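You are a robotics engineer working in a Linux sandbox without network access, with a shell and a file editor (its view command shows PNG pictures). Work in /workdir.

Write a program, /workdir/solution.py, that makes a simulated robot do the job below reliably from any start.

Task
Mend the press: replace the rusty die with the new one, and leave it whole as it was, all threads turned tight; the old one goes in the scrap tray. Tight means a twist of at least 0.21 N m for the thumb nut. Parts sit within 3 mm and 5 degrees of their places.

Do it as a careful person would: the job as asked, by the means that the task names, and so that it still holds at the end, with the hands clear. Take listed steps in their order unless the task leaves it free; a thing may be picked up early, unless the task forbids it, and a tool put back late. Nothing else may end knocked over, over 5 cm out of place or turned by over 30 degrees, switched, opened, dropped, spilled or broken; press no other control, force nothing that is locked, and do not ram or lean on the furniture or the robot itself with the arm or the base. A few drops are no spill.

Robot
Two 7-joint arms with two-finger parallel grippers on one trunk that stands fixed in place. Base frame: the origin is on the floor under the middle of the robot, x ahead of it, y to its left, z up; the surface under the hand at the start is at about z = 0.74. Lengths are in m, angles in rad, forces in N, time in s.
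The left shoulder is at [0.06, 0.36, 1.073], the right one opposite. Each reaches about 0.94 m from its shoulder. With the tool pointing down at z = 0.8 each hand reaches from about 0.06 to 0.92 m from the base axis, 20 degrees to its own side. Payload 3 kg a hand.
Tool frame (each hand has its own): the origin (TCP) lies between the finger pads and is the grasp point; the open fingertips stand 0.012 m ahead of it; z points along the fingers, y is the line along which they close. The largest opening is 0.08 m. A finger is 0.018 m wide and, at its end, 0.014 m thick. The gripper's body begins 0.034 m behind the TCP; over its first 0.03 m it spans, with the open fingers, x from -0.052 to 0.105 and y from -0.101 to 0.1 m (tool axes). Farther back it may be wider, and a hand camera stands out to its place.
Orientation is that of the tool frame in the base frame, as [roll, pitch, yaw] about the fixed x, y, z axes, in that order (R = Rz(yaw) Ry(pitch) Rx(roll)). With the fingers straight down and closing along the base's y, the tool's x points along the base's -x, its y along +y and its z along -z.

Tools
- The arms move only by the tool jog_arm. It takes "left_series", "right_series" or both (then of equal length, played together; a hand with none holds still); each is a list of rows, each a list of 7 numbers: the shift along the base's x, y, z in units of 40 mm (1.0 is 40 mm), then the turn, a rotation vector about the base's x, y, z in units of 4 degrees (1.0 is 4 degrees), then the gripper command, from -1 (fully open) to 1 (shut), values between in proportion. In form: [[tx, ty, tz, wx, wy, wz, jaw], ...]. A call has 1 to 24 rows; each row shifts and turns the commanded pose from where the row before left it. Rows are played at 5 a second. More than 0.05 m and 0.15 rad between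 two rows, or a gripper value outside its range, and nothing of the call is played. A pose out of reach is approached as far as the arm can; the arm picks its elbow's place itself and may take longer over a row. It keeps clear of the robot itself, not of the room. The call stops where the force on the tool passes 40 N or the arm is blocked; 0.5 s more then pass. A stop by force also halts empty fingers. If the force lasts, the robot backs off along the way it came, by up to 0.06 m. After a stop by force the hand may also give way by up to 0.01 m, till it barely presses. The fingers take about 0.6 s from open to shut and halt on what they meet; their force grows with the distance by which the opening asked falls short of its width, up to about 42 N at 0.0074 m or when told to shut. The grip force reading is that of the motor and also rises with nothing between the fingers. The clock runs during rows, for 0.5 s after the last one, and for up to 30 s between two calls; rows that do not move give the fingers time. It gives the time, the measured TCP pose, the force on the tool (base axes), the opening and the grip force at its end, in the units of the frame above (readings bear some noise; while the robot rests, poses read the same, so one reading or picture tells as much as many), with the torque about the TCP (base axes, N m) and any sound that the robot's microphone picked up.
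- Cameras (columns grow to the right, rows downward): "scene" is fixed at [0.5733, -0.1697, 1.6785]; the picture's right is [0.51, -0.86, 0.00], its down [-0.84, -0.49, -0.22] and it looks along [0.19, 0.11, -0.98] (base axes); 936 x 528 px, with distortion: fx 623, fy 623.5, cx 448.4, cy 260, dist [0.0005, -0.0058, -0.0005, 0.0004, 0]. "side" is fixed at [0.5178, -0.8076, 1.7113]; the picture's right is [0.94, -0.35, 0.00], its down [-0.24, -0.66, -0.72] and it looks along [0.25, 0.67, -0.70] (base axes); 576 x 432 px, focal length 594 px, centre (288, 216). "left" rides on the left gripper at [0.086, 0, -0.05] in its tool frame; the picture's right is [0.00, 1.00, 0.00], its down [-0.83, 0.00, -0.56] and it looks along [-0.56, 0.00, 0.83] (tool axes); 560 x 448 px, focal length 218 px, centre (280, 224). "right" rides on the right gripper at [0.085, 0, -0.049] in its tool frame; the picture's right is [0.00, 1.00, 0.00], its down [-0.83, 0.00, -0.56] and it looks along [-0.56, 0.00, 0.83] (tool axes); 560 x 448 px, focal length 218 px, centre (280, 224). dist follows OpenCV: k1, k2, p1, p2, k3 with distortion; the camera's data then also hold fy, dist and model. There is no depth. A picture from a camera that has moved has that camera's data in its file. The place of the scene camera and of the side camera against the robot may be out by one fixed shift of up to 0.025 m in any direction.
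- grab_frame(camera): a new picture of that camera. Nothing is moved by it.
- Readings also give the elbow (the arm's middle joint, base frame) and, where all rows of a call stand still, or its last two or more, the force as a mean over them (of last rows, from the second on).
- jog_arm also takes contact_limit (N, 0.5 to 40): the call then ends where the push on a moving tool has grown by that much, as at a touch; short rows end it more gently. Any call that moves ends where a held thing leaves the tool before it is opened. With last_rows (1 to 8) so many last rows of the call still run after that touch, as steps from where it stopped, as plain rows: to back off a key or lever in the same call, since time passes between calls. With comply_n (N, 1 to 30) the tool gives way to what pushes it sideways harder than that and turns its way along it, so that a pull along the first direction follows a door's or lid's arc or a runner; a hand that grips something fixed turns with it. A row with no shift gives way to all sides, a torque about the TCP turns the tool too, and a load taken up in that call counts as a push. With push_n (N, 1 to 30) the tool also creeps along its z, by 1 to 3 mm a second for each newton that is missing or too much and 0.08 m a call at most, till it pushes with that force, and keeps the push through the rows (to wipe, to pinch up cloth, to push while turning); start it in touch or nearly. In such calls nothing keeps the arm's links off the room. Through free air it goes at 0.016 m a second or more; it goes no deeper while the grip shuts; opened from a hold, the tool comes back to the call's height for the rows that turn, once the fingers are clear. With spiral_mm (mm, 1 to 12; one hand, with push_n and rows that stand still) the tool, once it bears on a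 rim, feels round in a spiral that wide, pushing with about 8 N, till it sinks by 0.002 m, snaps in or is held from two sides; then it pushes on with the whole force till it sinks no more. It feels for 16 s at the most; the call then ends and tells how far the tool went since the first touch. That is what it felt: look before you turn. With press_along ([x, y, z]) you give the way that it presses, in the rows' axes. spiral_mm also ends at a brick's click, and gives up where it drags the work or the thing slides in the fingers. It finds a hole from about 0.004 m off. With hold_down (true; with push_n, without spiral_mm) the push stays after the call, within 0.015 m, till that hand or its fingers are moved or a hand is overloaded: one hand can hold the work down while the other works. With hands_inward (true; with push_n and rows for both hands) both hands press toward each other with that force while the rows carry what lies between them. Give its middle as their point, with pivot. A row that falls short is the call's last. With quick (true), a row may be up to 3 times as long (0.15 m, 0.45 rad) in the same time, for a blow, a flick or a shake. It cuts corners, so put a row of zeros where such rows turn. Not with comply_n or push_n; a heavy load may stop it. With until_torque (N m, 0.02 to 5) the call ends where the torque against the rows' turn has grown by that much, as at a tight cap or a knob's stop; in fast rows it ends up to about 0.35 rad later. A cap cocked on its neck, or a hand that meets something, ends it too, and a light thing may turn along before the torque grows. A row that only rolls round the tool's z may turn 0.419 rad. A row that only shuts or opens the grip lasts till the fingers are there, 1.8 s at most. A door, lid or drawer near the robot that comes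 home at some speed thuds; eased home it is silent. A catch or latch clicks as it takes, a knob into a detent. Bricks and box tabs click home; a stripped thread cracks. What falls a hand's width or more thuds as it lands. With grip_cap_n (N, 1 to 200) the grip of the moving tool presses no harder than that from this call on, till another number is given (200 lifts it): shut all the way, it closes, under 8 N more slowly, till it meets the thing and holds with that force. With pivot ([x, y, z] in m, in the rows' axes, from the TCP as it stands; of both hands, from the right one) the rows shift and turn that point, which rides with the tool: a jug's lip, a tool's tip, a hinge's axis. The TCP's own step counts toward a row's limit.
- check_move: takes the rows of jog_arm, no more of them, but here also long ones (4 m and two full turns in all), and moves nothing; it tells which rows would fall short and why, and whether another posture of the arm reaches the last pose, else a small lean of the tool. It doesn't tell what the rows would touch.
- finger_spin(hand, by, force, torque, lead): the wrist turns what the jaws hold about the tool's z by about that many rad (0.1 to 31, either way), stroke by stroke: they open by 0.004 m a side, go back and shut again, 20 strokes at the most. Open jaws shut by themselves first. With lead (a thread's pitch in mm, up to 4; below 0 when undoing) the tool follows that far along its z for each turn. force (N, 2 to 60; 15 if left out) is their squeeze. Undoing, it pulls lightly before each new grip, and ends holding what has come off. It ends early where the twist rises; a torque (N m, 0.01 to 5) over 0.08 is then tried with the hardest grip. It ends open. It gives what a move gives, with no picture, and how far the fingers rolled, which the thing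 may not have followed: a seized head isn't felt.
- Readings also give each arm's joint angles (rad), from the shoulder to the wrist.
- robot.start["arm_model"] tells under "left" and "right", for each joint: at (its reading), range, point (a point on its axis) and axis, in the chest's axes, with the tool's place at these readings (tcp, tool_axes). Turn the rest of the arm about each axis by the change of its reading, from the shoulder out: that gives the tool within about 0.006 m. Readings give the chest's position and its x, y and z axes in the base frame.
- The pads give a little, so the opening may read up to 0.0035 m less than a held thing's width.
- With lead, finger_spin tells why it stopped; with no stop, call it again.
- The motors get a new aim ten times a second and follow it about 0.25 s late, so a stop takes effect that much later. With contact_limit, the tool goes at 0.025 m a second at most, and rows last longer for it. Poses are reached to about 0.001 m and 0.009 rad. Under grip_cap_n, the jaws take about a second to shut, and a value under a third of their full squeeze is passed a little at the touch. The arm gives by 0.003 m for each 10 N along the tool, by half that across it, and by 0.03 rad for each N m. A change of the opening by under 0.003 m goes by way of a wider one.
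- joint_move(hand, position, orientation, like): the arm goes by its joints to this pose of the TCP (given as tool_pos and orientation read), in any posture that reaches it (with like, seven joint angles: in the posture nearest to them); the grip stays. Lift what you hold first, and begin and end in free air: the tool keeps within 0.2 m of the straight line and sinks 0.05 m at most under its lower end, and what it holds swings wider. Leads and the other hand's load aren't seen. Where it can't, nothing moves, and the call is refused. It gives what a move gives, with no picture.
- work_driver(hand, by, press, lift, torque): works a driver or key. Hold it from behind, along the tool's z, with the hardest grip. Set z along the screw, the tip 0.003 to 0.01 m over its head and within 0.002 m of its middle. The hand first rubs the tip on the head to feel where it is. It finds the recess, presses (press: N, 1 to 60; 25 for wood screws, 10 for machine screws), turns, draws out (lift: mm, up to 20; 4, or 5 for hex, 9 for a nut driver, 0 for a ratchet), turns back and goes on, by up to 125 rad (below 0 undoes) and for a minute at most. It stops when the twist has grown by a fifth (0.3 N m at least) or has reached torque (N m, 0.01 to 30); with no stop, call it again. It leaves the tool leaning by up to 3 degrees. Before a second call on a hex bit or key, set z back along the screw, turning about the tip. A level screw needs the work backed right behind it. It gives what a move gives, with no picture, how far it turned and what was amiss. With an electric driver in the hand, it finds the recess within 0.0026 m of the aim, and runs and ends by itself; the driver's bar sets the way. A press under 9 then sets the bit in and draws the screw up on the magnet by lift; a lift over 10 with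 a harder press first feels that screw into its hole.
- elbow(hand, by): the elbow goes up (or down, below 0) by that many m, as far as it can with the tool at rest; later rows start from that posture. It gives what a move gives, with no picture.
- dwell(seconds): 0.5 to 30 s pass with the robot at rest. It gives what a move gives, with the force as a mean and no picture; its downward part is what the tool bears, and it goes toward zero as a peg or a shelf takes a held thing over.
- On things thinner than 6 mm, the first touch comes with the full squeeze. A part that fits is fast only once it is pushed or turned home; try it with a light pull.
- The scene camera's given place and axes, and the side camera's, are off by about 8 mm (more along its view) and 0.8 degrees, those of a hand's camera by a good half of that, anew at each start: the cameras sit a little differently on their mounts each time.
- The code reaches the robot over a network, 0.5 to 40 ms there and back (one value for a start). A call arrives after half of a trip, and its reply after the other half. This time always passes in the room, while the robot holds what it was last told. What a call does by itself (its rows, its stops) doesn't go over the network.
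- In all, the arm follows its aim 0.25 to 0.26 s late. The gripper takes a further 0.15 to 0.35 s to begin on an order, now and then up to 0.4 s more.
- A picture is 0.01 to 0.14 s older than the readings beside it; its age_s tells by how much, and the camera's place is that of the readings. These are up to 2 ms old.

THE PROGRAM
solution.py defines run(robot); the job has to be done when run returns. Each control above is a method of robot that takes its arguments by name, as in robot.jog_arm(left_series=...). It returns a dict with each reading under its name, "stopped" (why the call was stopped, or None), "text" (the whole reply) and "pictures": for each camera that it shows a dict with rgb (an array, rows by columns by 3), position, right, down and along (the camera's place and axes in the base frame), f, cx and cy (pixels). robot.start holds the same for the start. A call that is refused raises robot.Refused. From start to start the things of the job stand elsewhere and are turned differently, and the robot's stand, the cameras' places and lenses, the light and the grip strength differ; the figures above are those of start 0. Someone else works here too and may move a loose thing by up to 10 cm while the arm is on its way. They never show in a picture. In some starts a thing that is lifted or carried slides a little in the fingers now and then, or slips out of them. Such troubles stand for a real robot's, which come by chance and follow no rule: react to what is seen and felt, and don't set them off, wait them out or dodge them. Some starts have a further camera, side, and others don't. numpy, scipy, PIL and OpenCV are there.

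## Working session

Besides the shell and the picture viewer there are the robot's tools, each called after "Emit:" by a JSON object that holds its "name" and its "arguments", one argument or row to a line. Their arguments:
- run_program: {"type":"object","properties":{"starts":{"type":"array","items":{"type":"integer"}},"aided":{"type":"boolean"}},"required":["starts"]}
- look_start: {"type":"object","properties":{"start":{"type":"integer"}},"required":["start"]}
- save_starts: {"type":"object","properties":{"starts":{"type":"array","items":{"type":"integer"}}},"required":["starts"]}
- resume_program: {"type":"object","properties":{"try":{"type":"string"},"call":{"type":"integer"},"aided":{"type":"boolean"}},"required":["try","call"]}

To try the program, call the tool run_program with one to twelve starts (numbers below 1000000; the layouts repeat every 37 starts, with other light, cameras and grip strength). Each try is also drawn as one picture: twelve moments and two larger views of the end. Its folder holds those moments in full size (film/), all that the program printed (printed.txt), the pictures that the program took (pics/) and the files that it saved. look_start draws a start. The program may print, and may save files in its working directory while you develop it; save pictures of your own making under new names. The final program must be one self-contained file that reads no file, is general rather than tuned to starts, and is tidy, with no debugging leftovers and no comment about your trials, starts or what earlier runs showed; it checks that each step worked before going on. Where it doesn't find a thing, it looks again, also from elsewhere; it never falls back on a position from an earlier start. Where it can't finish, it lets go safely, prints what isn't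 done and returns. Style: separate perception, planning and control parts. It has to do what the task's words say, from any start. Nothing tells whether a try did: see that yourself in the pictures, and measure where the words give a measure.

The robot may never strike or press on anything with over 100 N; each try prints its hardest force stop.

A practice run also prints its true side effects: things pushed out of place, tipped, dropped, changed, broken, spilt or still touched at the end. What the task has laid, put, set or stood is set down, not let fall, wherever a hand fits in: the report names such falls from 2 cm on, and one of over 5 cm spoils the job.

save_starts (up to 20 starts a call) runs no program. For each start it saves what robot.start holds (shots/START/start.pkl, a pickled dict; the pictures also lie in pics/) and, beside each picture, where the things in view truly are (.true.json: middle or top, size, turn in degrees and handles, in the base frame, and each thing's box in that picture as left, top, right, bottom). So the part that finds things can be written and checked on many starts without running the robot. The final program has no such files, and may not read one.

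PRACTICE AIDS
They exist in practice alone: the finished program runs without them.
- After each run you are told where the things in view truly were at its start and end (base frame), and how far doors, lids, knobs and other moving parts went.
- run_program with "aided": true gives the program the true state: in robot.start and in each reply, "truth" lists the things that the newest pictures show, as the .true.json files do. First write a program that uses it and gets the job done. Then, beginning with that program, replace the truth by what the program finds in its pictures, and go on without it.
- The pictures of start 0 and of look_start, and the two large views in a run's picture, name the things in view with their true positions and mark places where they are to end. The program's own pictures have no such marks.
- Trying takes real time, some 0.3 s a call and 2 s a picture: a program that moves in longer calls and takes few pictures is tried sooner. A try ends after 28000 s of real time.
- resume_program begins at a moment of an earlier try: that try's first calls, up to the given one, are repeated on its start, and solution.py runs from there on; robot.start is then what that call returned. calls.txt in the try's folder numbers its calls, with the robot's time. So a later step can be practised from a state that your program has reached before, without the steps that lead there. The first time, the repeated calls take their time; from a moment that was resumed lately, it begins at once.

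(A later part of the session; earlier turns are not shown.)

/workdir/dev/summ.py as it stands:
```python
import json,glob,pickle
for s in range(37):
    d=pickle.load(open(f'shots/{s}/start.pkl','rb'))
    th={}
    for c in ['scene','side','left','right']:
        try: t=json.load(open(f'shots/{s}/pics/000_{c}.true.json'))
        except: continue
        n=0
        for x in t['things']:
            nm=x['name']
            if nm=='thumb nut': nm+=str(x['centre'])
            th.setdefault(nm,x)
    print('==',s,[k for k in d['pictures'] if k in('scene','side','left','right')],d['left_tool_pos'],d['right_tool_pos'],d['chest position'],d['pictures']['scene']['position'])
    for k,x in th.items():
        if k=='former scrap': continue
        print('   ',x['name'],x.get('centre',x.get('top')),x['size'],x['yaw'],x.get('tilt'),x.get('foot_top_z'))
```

View /workdir/view/m0.png

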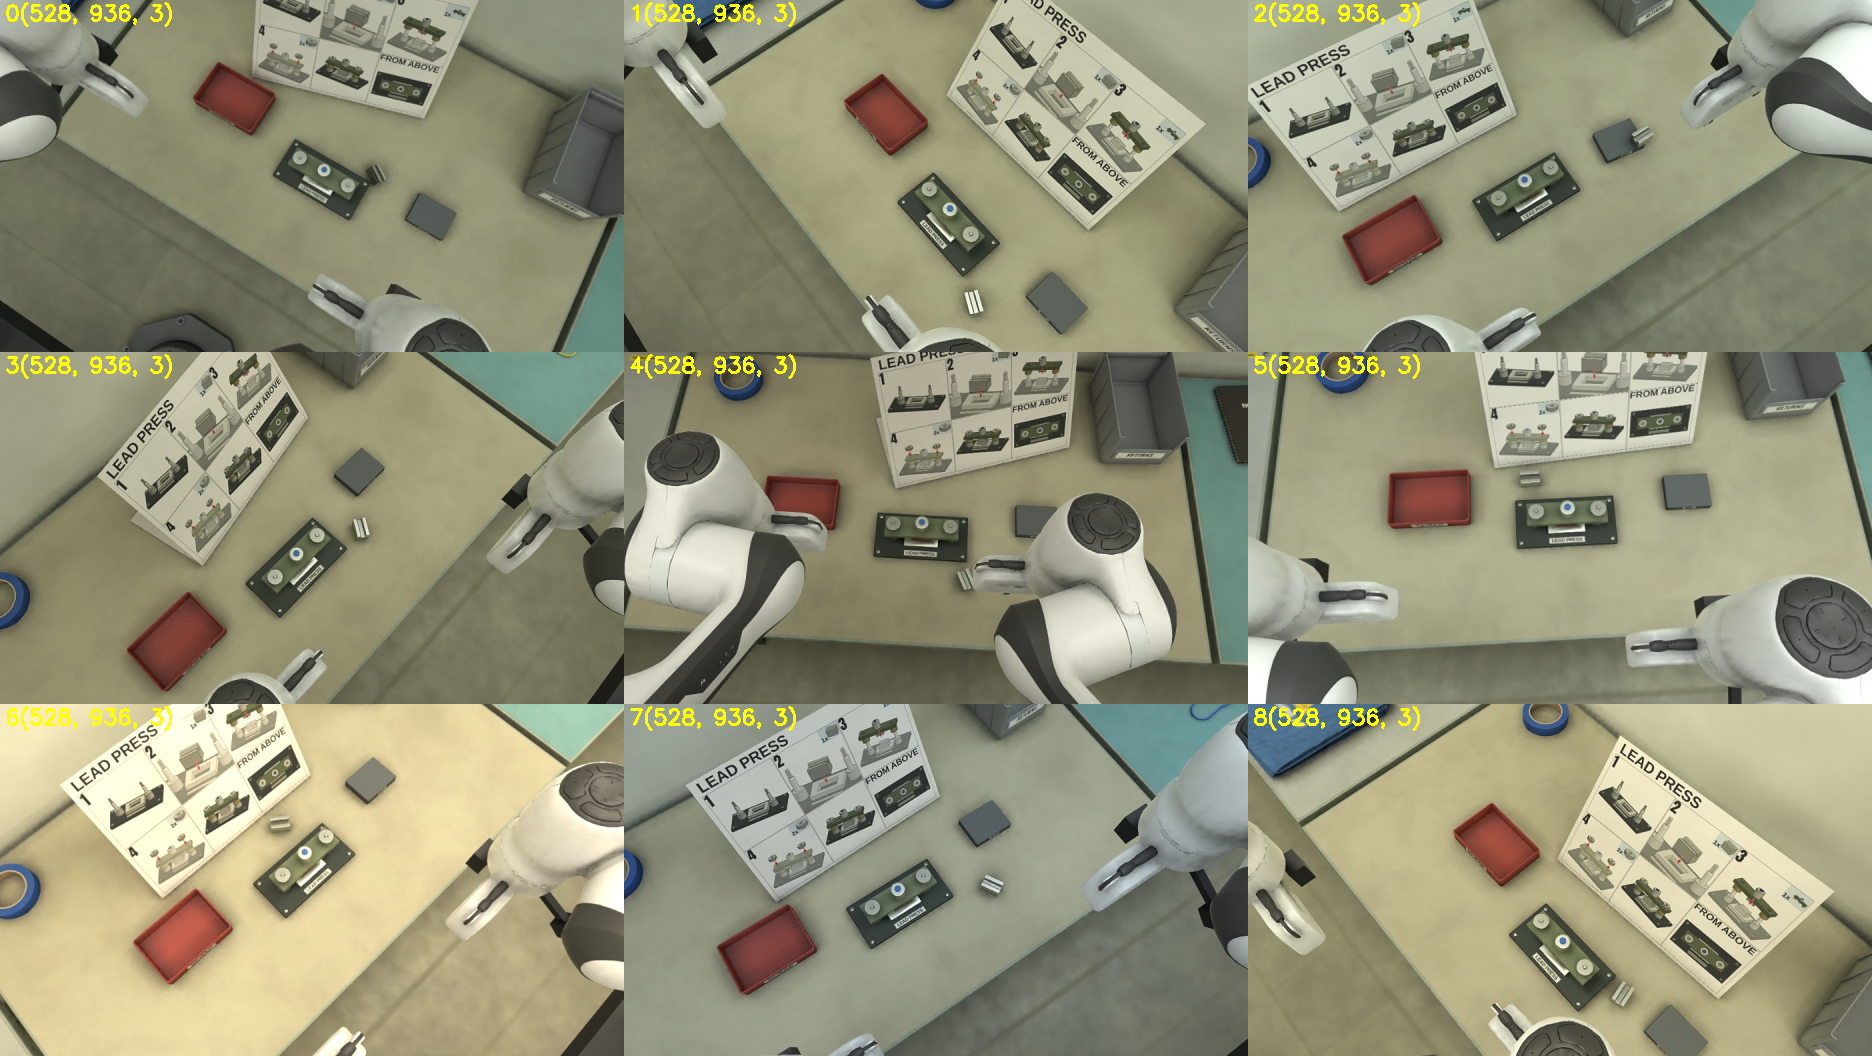

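```bash
cd /workdir; python3 dev/summ.py | grep -E "==|new die|bridge|kitting" | cut -c1-100 | sed 's/\[0.04, 0.026, 0.027\]//; s/\[0.152, 0.042, 0.066\]//; s/\[0.09, 0.07, 0.018\]//' | tail -76
```

```text
== 16 ['scene', 'right', 'left', 'side'] [0.5724, 0.2721, 1.0649] [0.4785, -0.2806, 1.123] [-0.0001,
    new die [0.773, -0.344, 0.753]  -4.0 0 [0.74, 0.767]
    punch bridge [0.768, -0.015, 0.807]  -90.0 0 [0.774, 0.84]
== 17 ['scene', 'right', 'left', 'side'] [0.5667, 0.2501, 1.081] [0.5952, -0.2093, 1.0755] [-0.0, -0
    new die [0.685, 0.025, 0.753]  45.0 0 [0.74, 0.767]
    punch bridge [0.768, -0.015, 0.807]  -90.0 0 [0.774, 0.84]
    kitting block [0.818, -0.265, 0.749]  -90.0 0 [0.74, 0.758]
== 18 ['scene', 'right', 'left', 'side'] [0.5373, 0.1941, 1.0241] [0.5824, -0.2147, 1.0284] [0.0001,
    new die [0.727, -0.187, 0.753]  -5.0 0 [0.74, 0.767]
    punch bridge [0.768, -0.015, 0.807]  -90.0 0 [0.774, 0.84]
    kitting block [0.791, -0.239, 0.749]  -77.0 0 [0.74, 0.758]
== 19 ['scene', 'right', 'left', 'side'] [0.5574, 0.2053, 1.0322] [0.5789, -0.2704, 1.0703] [-0.0, -
    new die [0.699, -0.208, 0.753]  -165.0 0 [0.74, 0.767]
    punch bridge [0.768, -0.015, 0.807]  -90.0 0 [0.774, 0.84]
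    kitting block [0.818, -0.265, 0.749]  -90.0 0 [0.74, 0.758]
== 20 ['scene', 'right', 'left', 'side'] [0.5013, 0.1964, 1.0691] [0.5336, -0.1966, 1.0947] [-0.0, -
    new die [0.725, -0.204, 0.753]  -14.0 0 [0.74, 0.767]
    punch bridge [0.768, -0.015, 0.807]  -90.0 0 [0.774, 0.84]
== 21 ['scene', 'right', 'left', 'side'] [0.643, 0.1896, 1.0577] [0.5738, -0.3706, 1.0274] [0.0, -0.
    new die [0.691, -0.169, 0.753]  145.0 0 [0.74, 0.767]
    punch bridge [0.768, -0.115, 0.807]  -90.0 0 [0.774, 0.84]
    kitting block [0.818, -0.365, 0.749]  -90.0 0 [0.74, 0.758]
== 22 ['scene', 'right', 'left', 'side'] [0.472, 0.2416, 1.017] [0.5986, -0.2159, 1.1178] [0.0002, 0
    new die [0.9, -0.315, 0.753]  -160.0 0 [0.74, 0.767]
    punch bridge [0.768, -0.015, 0.807]  -90.0 0 [0.774, 0.84]
    kitting block [0.818, -0.265, 0.749]  -90.0 0 [0.74, 0.758]
== 23 ['scene', 'right', 'left', 'side'] [0.5735, 0.2722, 1.0903] [0.4928, -0.1844, 1.0598] [0.0001,
    new die [0.753, -0.173, 0.753]  -145.0 0 [0.74, 0.767]
    punch bridge [0.768, -0.015, 0.807]  -90.0 0 [0.774, 0.84]
== 24 ['scene', 'right', 'left', 'side'] [0.4062, 0.0596, 1.098] [0.5308, -0.3318, 1.1139] [0.0001, 
    new die [0.841, -0.222, 0.753]  -4.0 0 [0.74, 0.767]
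    punch bridge [0.768, -0.215, 0.807]  -90.0 0 [0.774, 0.84]
== 25 ['scene', 'right', 'left', 'side'] [0.601, 0.2988, 1.1028] [0.5981, -0.282, 1.0828] [0.0, -0.0
    new die [0.851, 0.02, 0.753]  -91.0 0 [0.74, 0.767]
    punch bridge [0.768, -0.015, 0.807]  -90.0 0 [0.774, 0.84]
    kitting block [0.818, -0.265, 0.749]  -90.0 0 [0.74, 0.758]
== 26 ['scene', 'right', 'left', 'side'] [0.4878, 0.233, 1.1202] [0.6146, -0.2098, 1.1055] [-0.0001,
    new die [0.675, 0.032, 0.753]  -33.0 0 [0.74, 0.767]
    punch bridge [0.768, -0.015, 0.807]  -90.0 0 [0.774, 0.84]
    kitting block [0.818, -0.265, 0.749]  -90.0 0 [0.74, 0.758]
== 27 ['scene', 'right', 'left', 'side'] [0.5223, 0.2645, 1.026] [0.6623, -0.2227, 1.0383] [0.0, -0.
    new die [0.676, -0.101, 0.753]  -151.0 0 [0.74, 0.767]
    punch bridge [0.768, -0.015, 0.807]  -90.0 0 [0.774, 0.84]
    kitting block [0.818, -0.265, 0.749]  -90.0 0 [0.74, 0.758]
== 28 ['scene', 'right', 'left', 'side'] [0.4944, 0.2655, 1.0168] [0.5009, -0.1799, 1.1139] [0.0, -0
    new die [0.878, -0.184, 0.753]  57.0 0 [0.74, 0.767]
    punch bridge [0.768, -0.015, 0.807]  -90.0 0 [0.774, 0.84]
== 29 ['scene', 'right', 'left', 'side'] [0.498, 0.2554, 1.0276] [0.5122, -0.1984, 1.1161] [0.0002, 
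    new die [0.885, -0.254, 0.753]  46.0 0 [0.74, 0.767]
    punch bridge [0.768, -0.015, 0.807]  -90.0 0 [0.774, 0.84]
== 30 ['scene', 'right', 'left', 'side'] [0.467, 0.2421, 1.0705] [0.5484, -0.2673, 1.024] [-0.0001, 
    new die [0.687, -0.126, 0.753]  -118.0 0 [0.74, 0.767]
    punch bridge [0.768, -0.015, 0.807]  -90.0 0 [0.774, 0.84]
    kitting block [0.818, -0.265, 0.749]  -90.0 0 [0.74, 0.758]
== 31 ['scene', 'right', 'left', 'side'] [0.6242, 0.2667, 1.028] [0.453, -0.2578, 1.0531] [0.0, -0.0
    new die [0.837, -0.037, 0.76]  -35.0 19 [0.74, 0.78]
    punch bridge [0.768, -0.115, 0.807]  -90.0 0 [0.774, 0.84]
== 32 ['scene', 'right', 'left', 'side'] [0.6046, 0.2567, 1.0823] [0.5375, -0.2081, 1.1208] [0.0001,
    new die [0.703, -0.173, 0.753]  -151.0 0 [0.74, 0.767]
    punch bridge [0.768, -0.015, 0.807]  -90.0 0 [0.774, 0.84]
== 33 ['scene', 'right', 'left', 'side'] [0.6649, 0.2028, 1.1009] [0.5575, -0.2365, 1.1037] [0.0, -0
    new die [0.861, -0.182, 0.753]  24.0 0 [0.74, 0.767]
    punch bridge [0.768, -0.065, 0.807]  -90.0 0 [0.774, 0.84]
    kitting block [0.818, -0.315, 0.749]  -90.0 0 [0.74, 0.758]
== 34 ['scene', 'right', 'left', 'side'] [0.5267, 0.1913, 1.1207] [0.6152, -0.2853, 1.068] [0.0, 0.0
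    new die [0.822, -0.147, 0.753]  159.0 0 [0.74, 0.767]
    punch bridge [0.768, -0.015, 0.807]  -90.0 0 [0.774, 0.84]
    kitting block [0.818, -0.265, 0.749]  -90.0 0 [0.74, 0.758]
== 35 ['scene', 'right', 'left', 'side'] [0.6358, 0.2404, 1.0735] [0.6209, -0.2062, 1.0177] [0.0002,
    new die [0.825, -0.153, 0.771]  55.0 0 [0.758, 0.785]
    punch bridge [0.768, 0.035, 0.807]  -90.0 0 [0.774, 0.84]
    kitting block [0.849, -0.117, 0.749]  -73.0 0 [0.74, 0.758]
== 36 ['scene', 'right', 'left', 'side'] [0.5677, 0.3676, 1.0835] [0.6676, -0.1576, 1.0892] [0.0, -0
    new die [0.809, -0.07, 0.753]  4.0 0 [0.74, 0.767]
    punch bridge [0.768, 0.085, 0.807]  -90.0 0 [0.774, 0.84]
    kitting block [0.818, -0.165, 0.749]  -90.0 0 [0.74, 0.758]
```

View /workdir/view/m3.png

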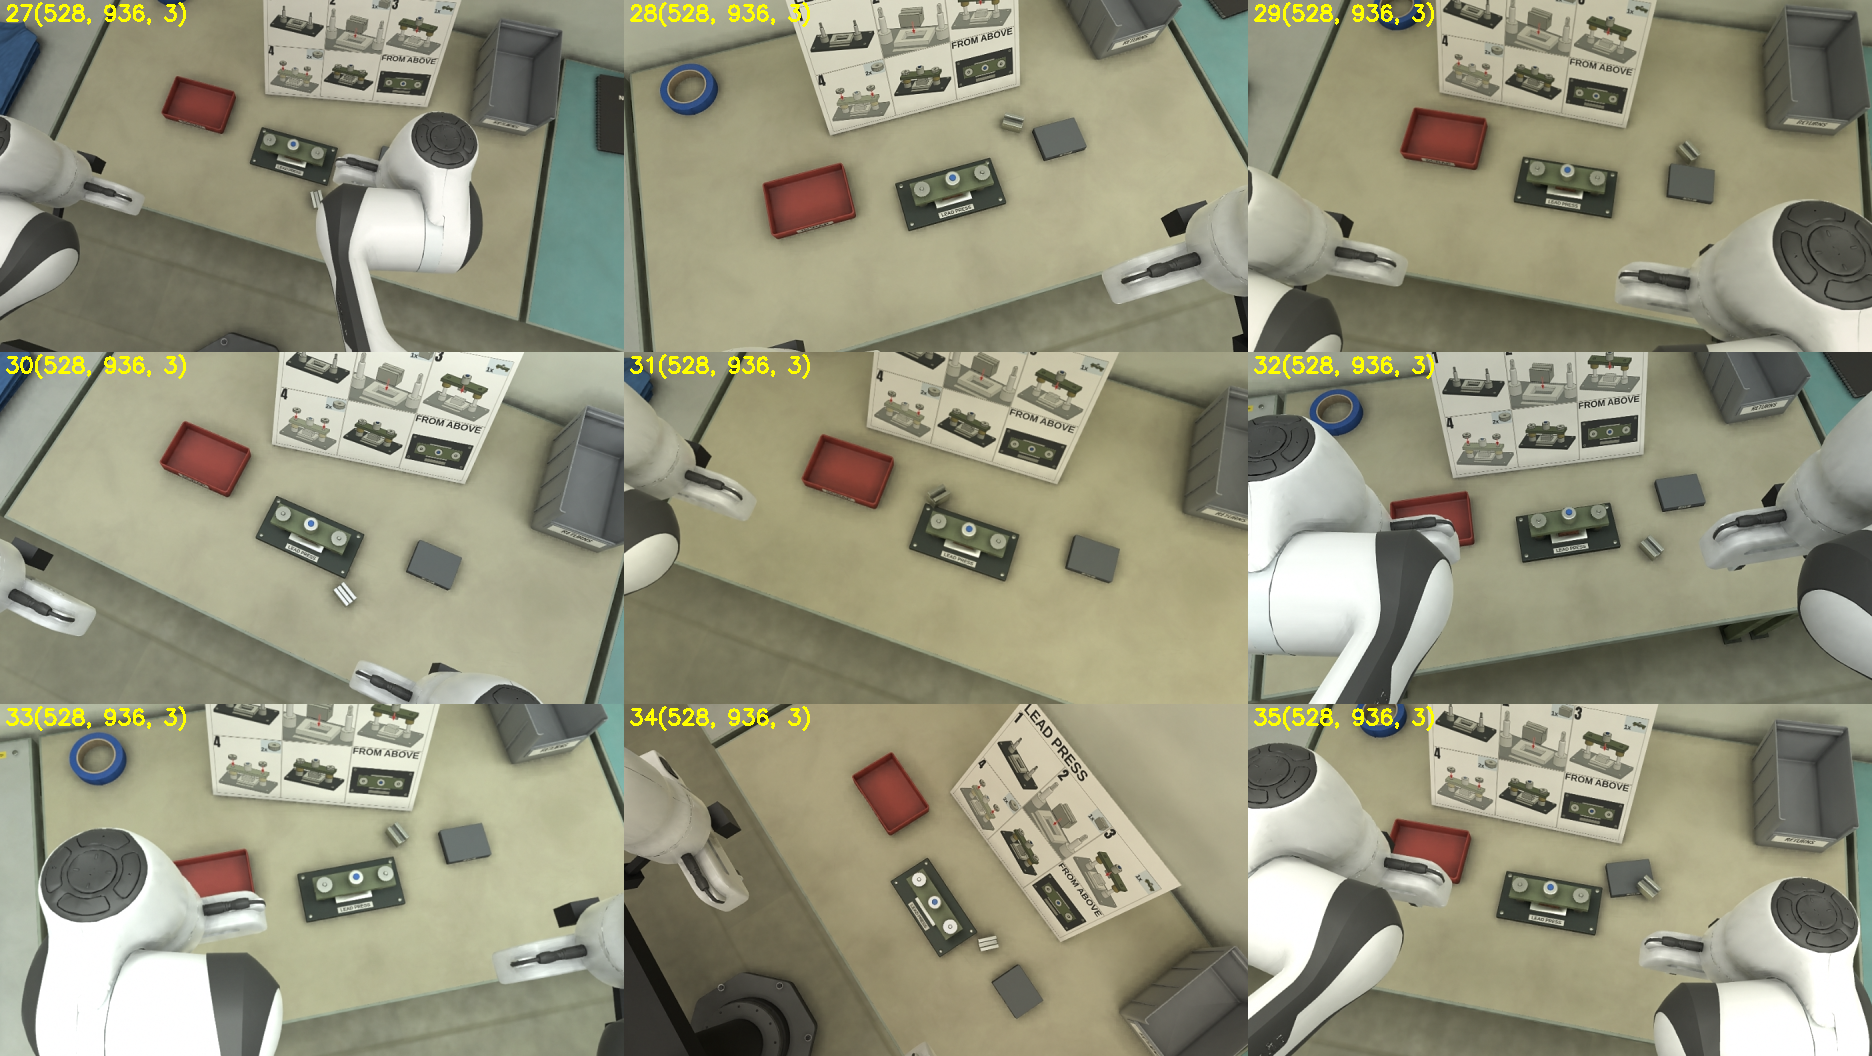

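```bash
cd /workdir; python3 -c "
import pickle,cv2,numpy as np
d=pickle.load(open('shots/6/start.pkl','rb'))['pictures']['scene']['rgb'][...,::-1]
a=cv2.resize(d[0:300,80:480],None,fx=3.5,fy=3.5,interpolation=cv2.INTER_CUBIC)
cv2.imwrite('view/board.png',a)
"
```

```text
(no output)
```

View /workdir/view/board.png

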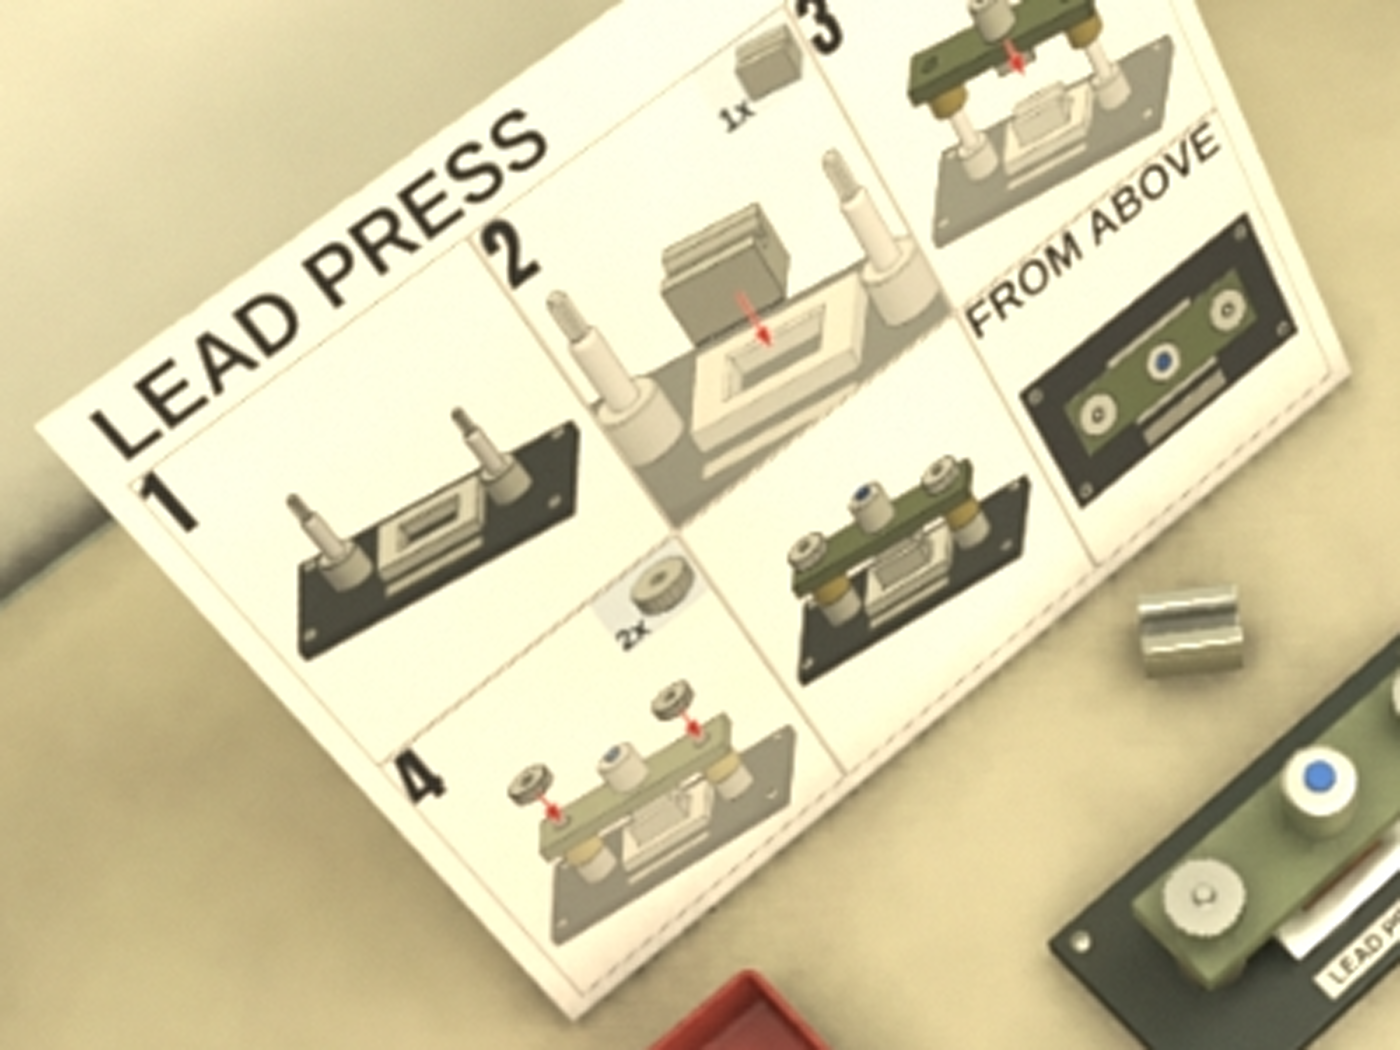

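```bash
cd /workdir; cat > dev/base.py <<'E'
import numpy as np, time, os, pickle, json
from scipy.spatial.transform import Rotation as Rot
np.set_printoptions(precision=4, suppress=True, linewidth=160)
DOWN = np.array([[-1.,0,0],[0,1,0],[0,0,-1]])
def Rz(a): return Rot.from_euler('z',a,degrees=True).as_matrix()
def Ry(a): return Rot.from_euler('y',a,degrees=True).as_matrix()
def Rx(a): return Rot.from_euler('x',a,degrees=True).as_matrix()
class H:
    def __init__(s, robot, side, jaw=-1):
        s.r=robot; s.side=side; s.last=robot.start; s.jaw=jaw
    @property
    def p(s): return np.array(s.last[s.side+'_tool_pos'])
    @property
    def R(s): return Rot.from_euler('xyz',s.last[s.side+'_orientation']).as_matrix()
    def show(s,tag=''):
        l=s.last; k=s.side
        print(tag,'t',l['t'],'p',s.p,'rv',np.degrees(Rot.from_matrix(s.R@DOWN.T).as_rotvec()).round(2),'F',l[k+'_ft_force'],'T',l[k+'_ft_torque'],'open',l[k+'_opening'],'ff',l[k+'_finger_force'],'stop',l['stopped'])
    def jog(s,rows,**kw):
        s.last=s.r.jog_arm(**{s.side+'_series':[[float(v) for v in r] for r in rows]},**kw); return s.last
    def go(s,p,R=None,step=0.04,rstep=0.12,tail=0,**kw):
        R=s.R if R is None else R
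        d=np.array(p)-s.p; w=Rot.from_matrix(R@s.R.T).as_rotvec()
        n=int(max(1,np.ceil(np.linalg.norm(d)/step),np.ceil(np.linalg.norm(w)/rstep)))
        rows=[[*(d/n/0.04),*(np.degrees(w)/n/4),s.jaw]]*n+[[0]*6+[s.jaw]]*tail
        for i in range(0,len(rows),24):
            s.jog(rows[i:i+24],**kw)
            if s.last['stopped']: break
        return s.last
    def grip(s,w,n=1,**kw):
        s.jaw=float(np.clip(1-w/0.04,-1,1)); return s.jog([[0]*6+[s.jaw]]*n,**kw)
    def pic(s,cam=None):
        r=s.r.grab_frame(camera=cam or s.side); return r
def truth(r,name):
    t=r['truth']
    if isinstance(t,dict): t=t['things']
    return [x for x in t if x['name']==name]
E
cat > dev/e1.py <<'E'
def run(robot):
    print(os.getcwd(), os.listdir('.'), os.path.exists('/workdir/dev'))
    print(robot.start['truth'])
    b=np.array(truth(robot.start,'punch bridge')[0]['centre'])
    h=H(robot,'right')
    h.go(b+[-0.02,0,0.15],DOWN); h.show('a'); print(h.last['text']); print(h.last.keys(), h.last['pictures'].keys())
    r=h.pic(); print(r['text'], r.keys())
    h.go(b+[-0.0,0,0.07],DOWN); h.show('b'); h.pic()
    h.go(b+[-0.06,0,0.03],DOWN); h.show('c'); h.pic()
    h.go(b+[-0.06,0,0.12],DOWN)
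    h.go(b+[0.04,0,0.08],Ry(25)@DOWN); h.show('d'); h.pic()
    h.go(b+[0.0,-0.058,0.06],DOWN); h.show('e'); h.pic()
    h.go(b+[0.0,-0.058,0.06],Rz(60)@DOWN); h.show('f'); h.pic()
    h.go(b+[0.0,-0.058,0.06],Rz(-60)@DOWN); h.show('g'); h.pic()
    h.go(b+[0.0,-0.058,0.12],DOWN); h.grip(0.0);h.show('h'); h.pic(); h.grip(0.03); h.show('h'); h.pic(); h.grip(0.08)
    d=np.array(truth(robot.start,'new die')[0]['centre'])
    h.go(d+[0,0,0.15],DOWN); h.pic()
    h.go(d+[0,0,0.05],DOWN); h.pic()
    h.go(d+[0,0,0.2],DOWN)
    h.go(b+[0.0,0,0.2],Ry(-20)@DOWN); h.pic()
E
cat dev/base.py dev/e1.py > solution.py
```

```text
(no output)
```

Emit:
{"name": "run_program", "arguments": {
  "starts": [1],
  "aided": true
}}

```text
start 1: the program ran to its end; ended at 27 s after 28 calls; force stops 0; side effects: none; picture: runs/003_start1/film.png
truly, at the start (base frame, m): new die middle [0.699, -0.163, 0.753], turned 63.0 degrees; punch bridge middle [0.768, -0.015, 0.807], turned -90.0 degrees; thumb nut middle [0.768, 0.043, 0.815], turned -90.0 degrees; thumb nut middle [0.768, -0.073, 0.815], turned -90.0 degrees; rusty die middle [0.768, -0.015, 0.765], turned -90.0 degrees; former scrap top [0.828, 0.255, 0.744], turned -90.0 degrees; kitting block middle [0.818, -0.265, 0.749], turned -90.0 degrees
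truly, at the end (base frame, m): new die middle [0.699, -0.163, 0.753], turned 63.0 degrees; punch bridge middle [0.768, -0.015, 0.807], turned -90.0 degrees; thumb nut middle [0.768, 0.043, 0.815], turned -90.0 degrees; thumb nut middle [0.768, -0.073, 0.815], turned -90.0 degrees; rusty die middle [0.768, -0.015, 0.765], turned -90.0 degrees; former scrap top [0.828, 0.255, 0.744], turned -90.0 degrees; press leaflet middle [1.064, 0.0, 0.873], turned -89.0 degrees; kitting block middle [0.818, -0.265, 0.749], turned -90.0 degrees; scrap tray middle [0.828, 0.255, 0.756], turned -90.0 degrees
op_z': [0.74, 0.758]}]
a t 2.1 p [ 0.7478 -0.0155  0.9567] rv [-0.09  0.11 -0.09] F [0.3, 1.0, 0.7] T [0.01, 0.02, -0.01] open 0.0799 ff 0.1 stop None
t: 2.1
left_tool_pos: [0.5475, 0.2873, 1.1074]
left_orientation: [3.142, 0.0, 3.141]
left_ft_force: [0.0, -0.5, 0.1]
left_ft_torque: [-0.01, 0.02, -0.01]
left_opening: 0.0801
left_finger_force: 0.1
left_joint angles: [0.082, -0.19, 0.061, 2.189, 0.012, 1.141, 0.136]
left_elbow: [0.0842, 0.3524, 1.3987]
right_tool_pos: [0.7478, -0.0155, 0.9567]
right_orientation: [-3.14, -0.002, 3.14]
right_ft_force: [0.3, 1.0, 0.7]
right_ft_torque: [0.01, 0.02, -0.01]
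right_opening: 0.0799
right_finger_force: 0.1
right_joint angles: [0.38, 0.86, 0.14, 1.063, -0.113, 1.225, 0.511]
right_elbow: [0.3301, -0.2396, 1.2179]
right joints allow a turn about the tool's z of: [1.745, -4.363]
chest position: [-0.0003, -0.0003, 1.073]
chest axes: [[1.0, 0.0, 0.0003], [0.0, 1.0, 0.0001], [-0.0003, -0.0001, 1.0]]
dict_keys(['stopped', 'text', 't', 'left_tool_pos', 'left_orientation', 'left_ft_force', 'left_ft_torque', 'left_opening', 'left_finger_force', 'left_joint angles', 'left_elbow', 'right_tool_pos', 'right_orientation', 'right_ft_force', 'right_ft_torque', 'right_opening', 'right_finger_force', 'right_joint angles', 'right_elbow', "right joints allow a turn about the tool's z of", 'chest position', 'chest axes', 'truth', 'pictures']) dict_keys([])
taken dict_keys(['stopped', 'text', 'taken', 'truth', 'pictures'])
b t 3.3 p [ 0.7684 -0.0144  0.8785] rv [-0.03  0.   -0.02] F [-0.6, 0.0, 0.6] T [-0.01, 0.0, 0.01] open 0.0799 ff 0.1 stop None
c t 4.3 p [ 0.7087 -0.016   0.8368] rv [-0.03 -0.17 -0.09] F [0.1, 0.8, 0.4] T [0.02, 0.02, -0.02] open 0.0799 ff 0.0 stop None
d t 7.2 p [ 0.7489 -0.014   0.9104] rv [ 0.2  10.31  0.07] F [-0.4, -0.4, 0.3] T [0.0, -0.03, 0.01] open 0.0799 ff 0.1 stop None
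e t 8.6 p [ 0.7672 -0.073   0.8665] rv [0.03 0.4  0.43] F [0.4, 0.5, 0.1] T [-0.08, 0.02, -0.03] open 0.0799 ff 0.0 stop None
f t 11.0 p [ 0.7686 -0.0733  0.8676] rv [ 0.07 -0.31 59.68] F [-0.4, -0.5, 0.5] T [0.0, -0.03, 0.02] open 0.0799 ff 0.1 stop None
g t 15.2 p [ 0.7684 -0.0735  0.8671] rv [  0.25  -0.   -60.19] F [-0.3, 0.1, -0.2] T [-0.01, -0.04, -0.01] open 0.0799 ff 0.0 stop None
h t 19.0 p [ 0.7685 -0.0731  0.928 ] rv [-0.21 -0.23  0.21] F [-0.2, 0.1, -0.6] T [-0.01, -0.05, -0.05] open 0.0 ff 27.1 stop None
h t 20.2 p [ 0.7685 -0.0731  0.9281] rv [-0.21 -0.23  0.21] F [0.2, 0.2, 0.8] T [-0.02, -0.03, 0.01] open 0.0301 ff 0.1 stop None
```

```bash
cd /workdir; ls runs/003_start1 runs/003_start1/pics; head -c 1500 runs/003_start1/printed.txt; cat runs/003_start1/calls.txt | cut -c1-200; cat > dev/grid.py <<'E'
import sys,cv2,numpy as np
def grid(files,out,cols=3,scale=1.0,crop=None):
    ims=[]
    for f in files:
        im=cv2.imread(f)
        if crop: im=im[crop[1]:crop[3],crop[0]:crop[2]]
        im=cv2.resize(im,None,fx=scale,fy=scale,interpolation=cv2.INTER_CUBIC if scale>1 else cv2.INTER_AREA)
        cv2.putText(im,f.split('/')[-1],(5,18),0,0.6,(0,255,255),2); ims.append(im)
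    h=max(i.shape[0] for i in ims); w=max(i.shape[1] for i in ims)
    ims=[cv2.copyMakeBorder(i,0,h-i.shape[0],0,w-i.shape[1],0) for i in ims]
    while len(ims)%cols: ims.append(np.zeros_like(ims[0]))
    cv2.imwrite(out,np.vstack([np.hstack(ims[i:i+cols]) for i in range(0,len(ims),cols)]))
if __name__=='__main__':
    crop=[int(x) for x in sys.argv[3].split(',')] if sys.argv[3]!='-' else None
    grid(sys.argv[4:],'view/g.png',int(sys.argv[1]),float(sys.argv[2]),crop)
E
python3 dev/grid.py 3 1 - $(ls runs/003_start1/pics/*right.png | tail -12)
```

```text
runs/003_start1:
calls.txt
film
film.png
pics
printed.txt
solution.py

runs/003_start1/pics:
000_left.json
000_left.png
000_right.json
000_right.png
000_scene.json
000_scene.png
000_side.json
000_side.png
002_right.json
002_right.png
004_right.json
004_right.png
006_right.json
006_right.png
010_right.json
010_right.png
012_right.json
012_right.png
015_right.json
015_right.png
017_right.json
017_right.png
021_right.json
021_right.png
023_right.json
023_right.png
027_right.json
027_right.png
029_right.json
029_right.png
032_right.json
032_right.png
/workdir/runs/003_start1 ['.link', 'solution.py', 'printed.txt', 'pics'] True
[{'name': 'new die', 'centre': [0.699, -0.163, 0.753], 'size': [0.04, 0.026, 0.027], 'yaw': 63.0, 'tilt': 0, 'foot_top_z': [0.74, 0.767]}, {'name': 'punch bridge', 'centre': [0.768, -0.015, 0.807], 'size': [0.152, 0.042, 0.066], 'yaw': -90.0, 'tilt': 0, 'foot_top_z': [0.774, 0.84]}, {'name': 'thumb nut', 'centre': [0.768, 0.043, 0.815], 'size': [0.03, 0.03, 0.014], 'yaw': -90.0, 'tilt': 0, 'foot_top_z': [0.808, 0.822]}, {'name': 'thumb nut', 'centre': [0.768, -0.073, 0.815], 'size': [0.03, 0.03, 0.014], 'yaw': -90.0, 'tilt': 0, 'foot_top_z': [0.808, 0.822]}, {'name': 'rusty die', 'centre': [0.768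, -0.015, 0.765], 'size': [0.04, 0.026, 0.027], 'yaw': -90.0, 'tilt': 0, 'foot_top_z': [0.752, 0.779]}, {'name': 'former scrap', 'top': [0.828, 0.255, 0.744], 'size': [0.154, 0.104], 'yaw': -90.0}, {'name': 'kitting block', 'centre': [0.818, -0.265, 0.749], 'size': [0.09, 0.07, 0.018], 'yaw': -90.0, 'tilt': 0, 'foot_top_z': [0.74, 0.758]}]
a t 2.1 p [ 0.7478 -0.0155  0.9567] rv [-0.09  0.11 -0.09] F [0.3, 1.0, 0.7] T [0.01, 0.02, -0.01] open 0.0799 ff 0.1 stop None
t: 2.1
left_tool_pos: [0.5475, 0.2873, 1.1074]
left_orientation: [3.142, 0.0, 3.141]
left_ft_force: [0.0, -0.5, 0.1]
left_ft_torque: [-0.01, 0.02, -0.01]
left_opening: 0.0801
left_finger_force: 0.1
left_joint angles: [0.082, -0.19, 0.061, 2.189, 0.012, 1.141, 0.136]
left_elbow: [0.0842, 0.3524, 1.3987]
right_tool_pos: [0.7478, -0.0155, 0.9567]
rig1 2.1 s jog_arm
2 2.2 s grab_frame
3 3.3 s jog_arm
4 3.3 s grab_frame
5 4.3 s jog_arm
6 4.3 s grab_frame
7 5.4 s jog_arm
8 7.2 s jog_arm
9 7.2 s grab_frame
10 8.6 s jog_arm
11 8.7 s grab_frame
12 11.0 s jog_arm
13 11.0 s grab_frame
14 15.2 s jog_arm
15 15.2 s grab_frame
16 17.5 s jog_arm
17 19.0 s jog_arm
18 19.1 s grab_frame
19 20.2 s jog_arm
20 20.2 s grab_frame
21 21.6 s jog_arm
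22 22.7 s jog_arm
23 22.7 s grab_frame
24 23.9 s jog_arm
25 23.9 s grab_frame
26 25.2 s jog_arm
27 26.9 s jog_arm
28 26.9 s grab_frame
```

View /workdir/view/g.png

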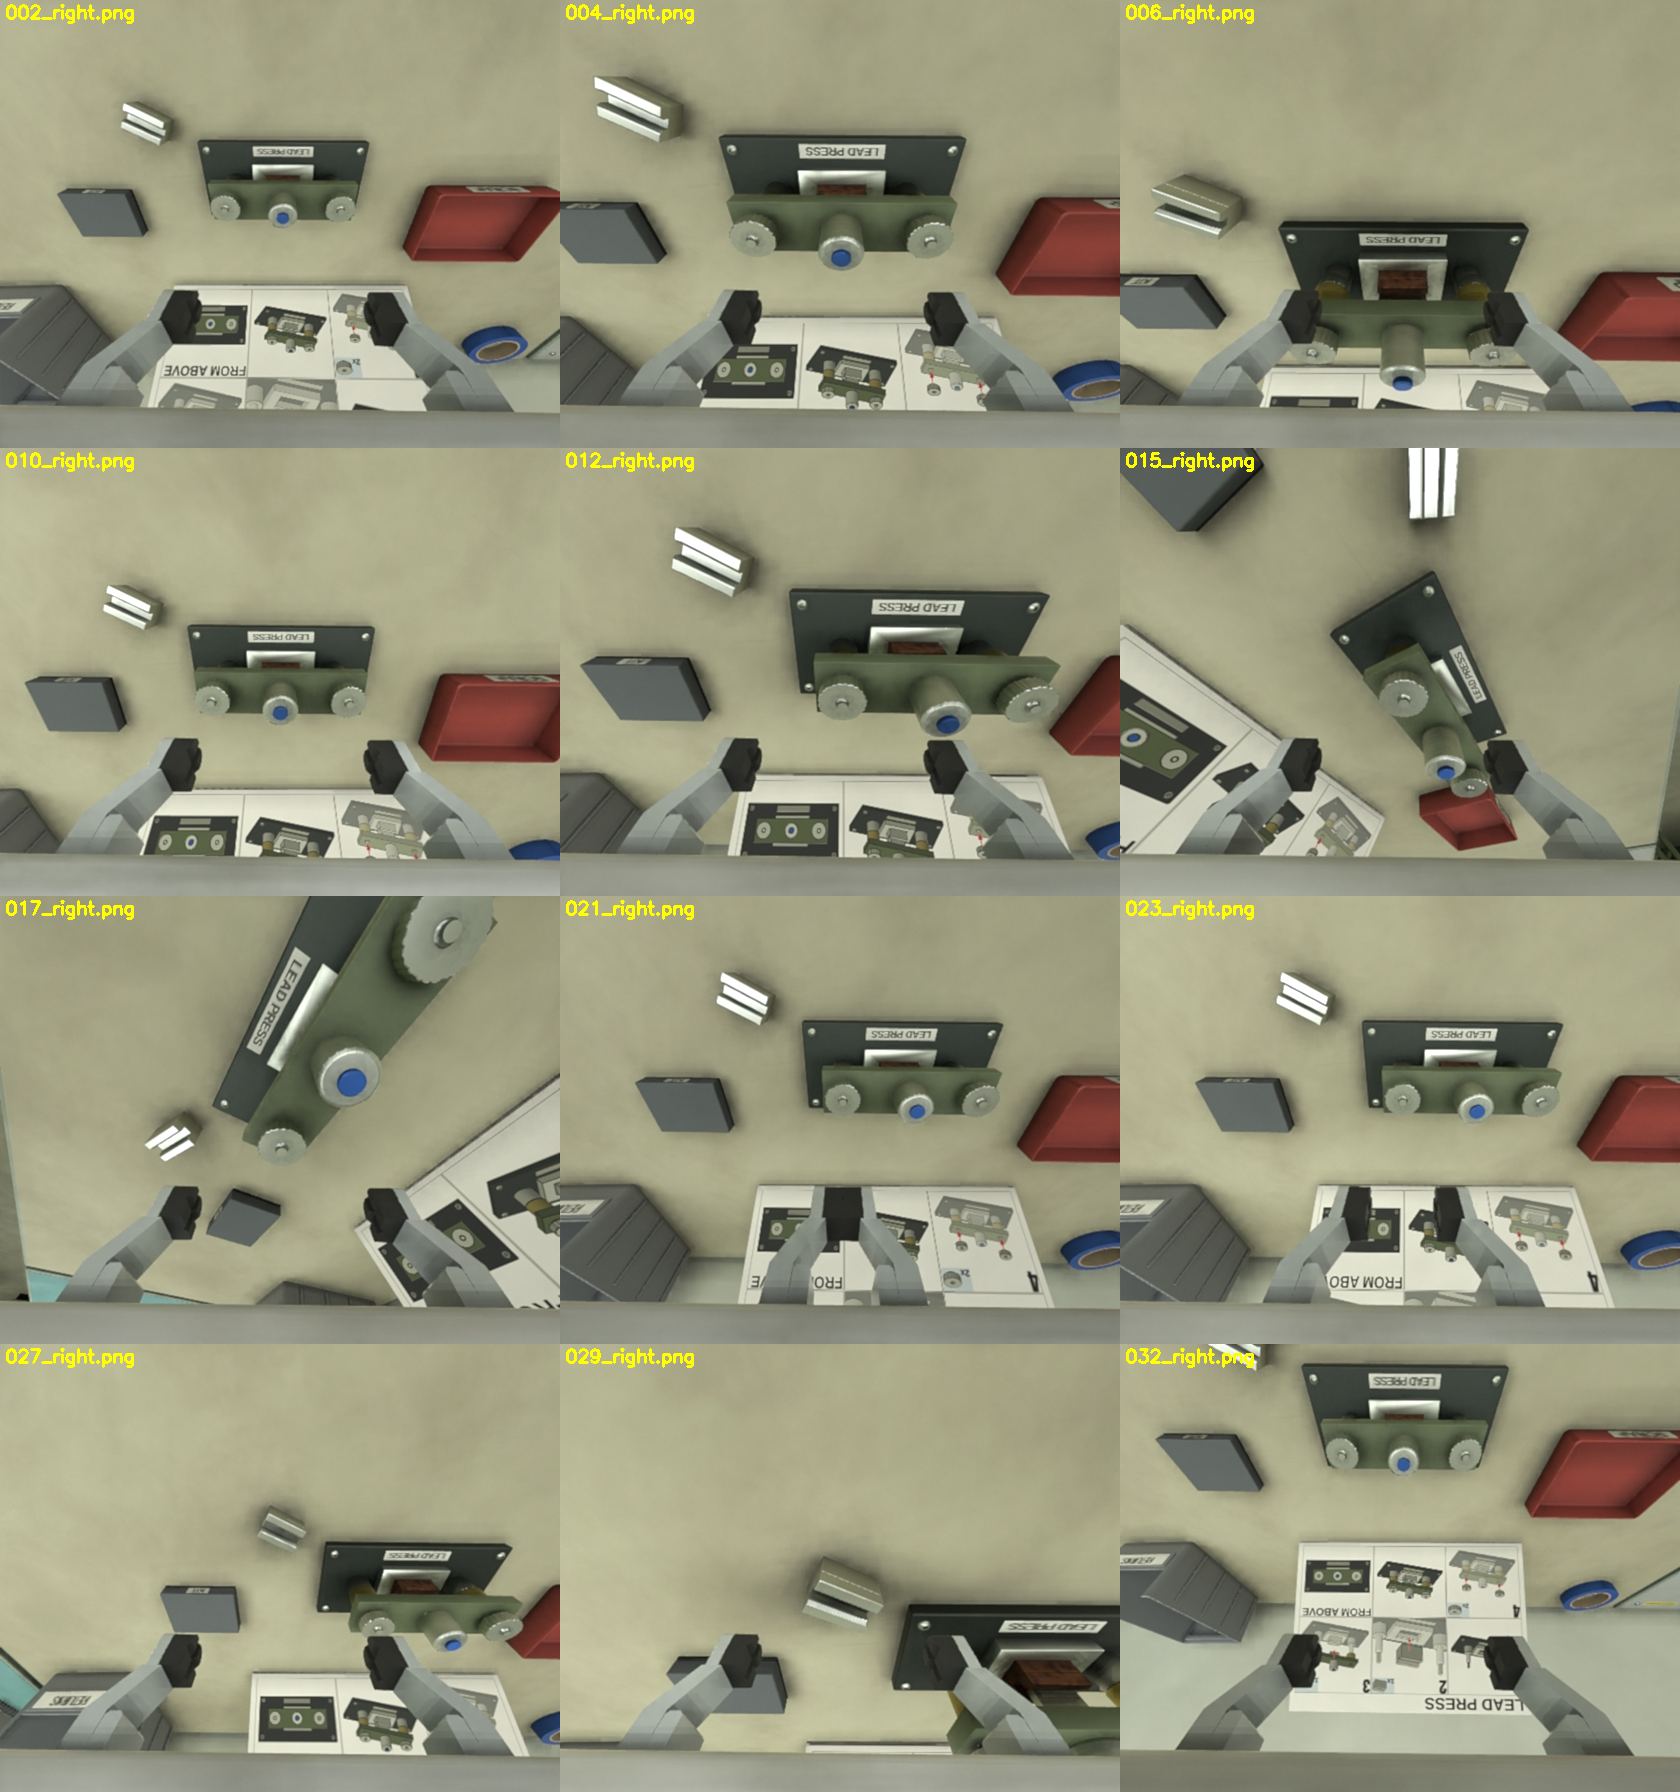

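```bash
cd /workdir; cat > dev/e2.py <<'E'
def run(robot):
    r=H(robot,'right'); l=H(robot,'left')
    # right gripper held still, left camera looks at it
    r.go([0.55,-0.12,1.0],DOWN); r.show()
    l.last=r.last
    # left tool pointing toward -y, camera on top
    for yaw in (0,90,180,-90):
        pass
    Rl=Rx(-55)@Rz(-90)@DOWN
    print(Rl)
    l.go([0.55,0.2,1.0],Rz(-90)@DOWN); l.show()
    l.go([0.55,0.10,1.0],Rx(-55)@Rz(-90)@DOWN); l.show()
    x=l.pic(); print(x['pictures']['left']['along'],x['pictures']['left']['position'])
    for yaw in (45,90,135,180,225):
        r.last=l.last if yaw==45 else r.last
        r.go([0.55,-0.12,1.0],Rz(yaw)@DOWN); r.show(); l.pic()
    r.grip(0.03); l.pic(); robot.grab_frame(camera='side')
E
cat dev/base.py dev/e2.py > solution.py
```

```text
(no output)
```

Emit:
{"name": "run_program", "arguments": {
  "starts": [1],
  "aided": true
}}

```text
start 1: the program ran to its end; ended at 18 s after 17 calls; force stops 0; side effects: none; picture: runs/004_start1/film.png
truly, at the start (base frame, m): new die middle [0.699, -0.163, 0.753], turned 63.0 degrees; punch bridge middle [0.768, -0.015, 0.807], turned -90.0 degrees; thumb nut middle [0.768, 0.043, 0.815], turned -90.0 degrees; thumb nut middle [0.768, -0.073, 0.815], turned -90.0 degrees; rusty die middle [0.768, -0.015, 0.765], turned -90.0 degrees; former scrap top [0.828, 0.255, 0.744], turned -90.0 degrees; kitting block middle [0.818, -0.265, 0.749], turned -90.0 degrees
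truly, at the end (base frame, m): new die middle [0.699, -0.163, 0.753], turned 63.0 degrees; punch bridge middle [0.768, -0.015, 0.807], turned -90.0 degrees; thumb nut middle [0.768, 0.043, 0.815], turned -90.0 degrees; thumb nut middle [0.768, -0.073, 0.815], turned -90.0 degrees; rusty die middle [0.768, -0.015, 0.765], turned -90.0 degrees; former scrap top [0.828, 0.255, 0.744], turned -90.0 degrees; kitting block middle [0.818, -0.265, 0.749], turned -90.0 degrees; scrap tray middle [0.828, 0.255, 0.756], turned -90.0 degrees
 t 1.4 p [ 0.549  -0.1193  1.001 ] rv [-0.09  0.   -0.09] F [0.0, 0.8, 0.2] T [0.03, 0.0, -0.01] open 0.0799 ff 0.1 stop None
[[-0.      1.      0.    ]
 [ 0.5736  0.     -0.8192]
 [-0.8192 -0.     -0.5736]]
 t 4.7 p [0.5505 0.2004 0.9983] rv [  0.06   0.12 -90.39] F [-0.5, 0.4, 0.5] T [0.02, -0.05, -0.01] open 0.0801 ff 0.1 stop None
 t 7.0 p [0.5499 0.0998 1.0005] rv [-42.91 -42.84 -82.22] F [0.2, -0.7, 0.4] T [0.0, -0.05, -0.01] open 0.0801 ff 0.0 stop None
[ 0.0012 -0.9999 -0.0128] [0.5492 0.1898 0.9585]
 t 9.0 p [ 0.5507 -0.1206  0.9992] rv [ 0.04  0.14 45.3 ] F [0.7, 0.0, 0.4] T [-0.01, 0.0, -0.03] open 0.0799 ff 0.1 stop None
 t 10.9 p [ 0.5502 -0.1199  0.9997] rv [ 0.06 -0.21 89.99] F [0.9, -0.9, 1.4] T [0.0, 0.01, 0.0] open 0.0799 ff 0.1 stop None
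 t 12.9 p [ 0.55   -0.1196  0.9993] rv [ -0.25  -0.02 134.91] F [0.1, 0.5, -0.3] T [0.02, 0.02, 0.03] open 0.0799 ff 0.0 stop None
 t 14.8 p [ 0.5501 -0.12    1.0006] rv [ -0.18   0.5  179.88] F [0.6, 0.5, 0.1] T [-0.02, -0.04, 0.02] open 0.0799 ff 0.1 stop None
 t 16.8 p [ 0.5494 -0.1205  0.9997] rv [  -0.31   -0.   -135.08] F [-0.3, 0.1, -1.2] T [-0.01, 0.0, -0.01] open 0.0799 ff 0.1 stop None
```

```bash
cd /workdir; python3 dev/grid.py 3 2 130,110,430,350 $(ls runs/004_start1/pics/*left.png | tail -7)
```

```text
(no output)
```

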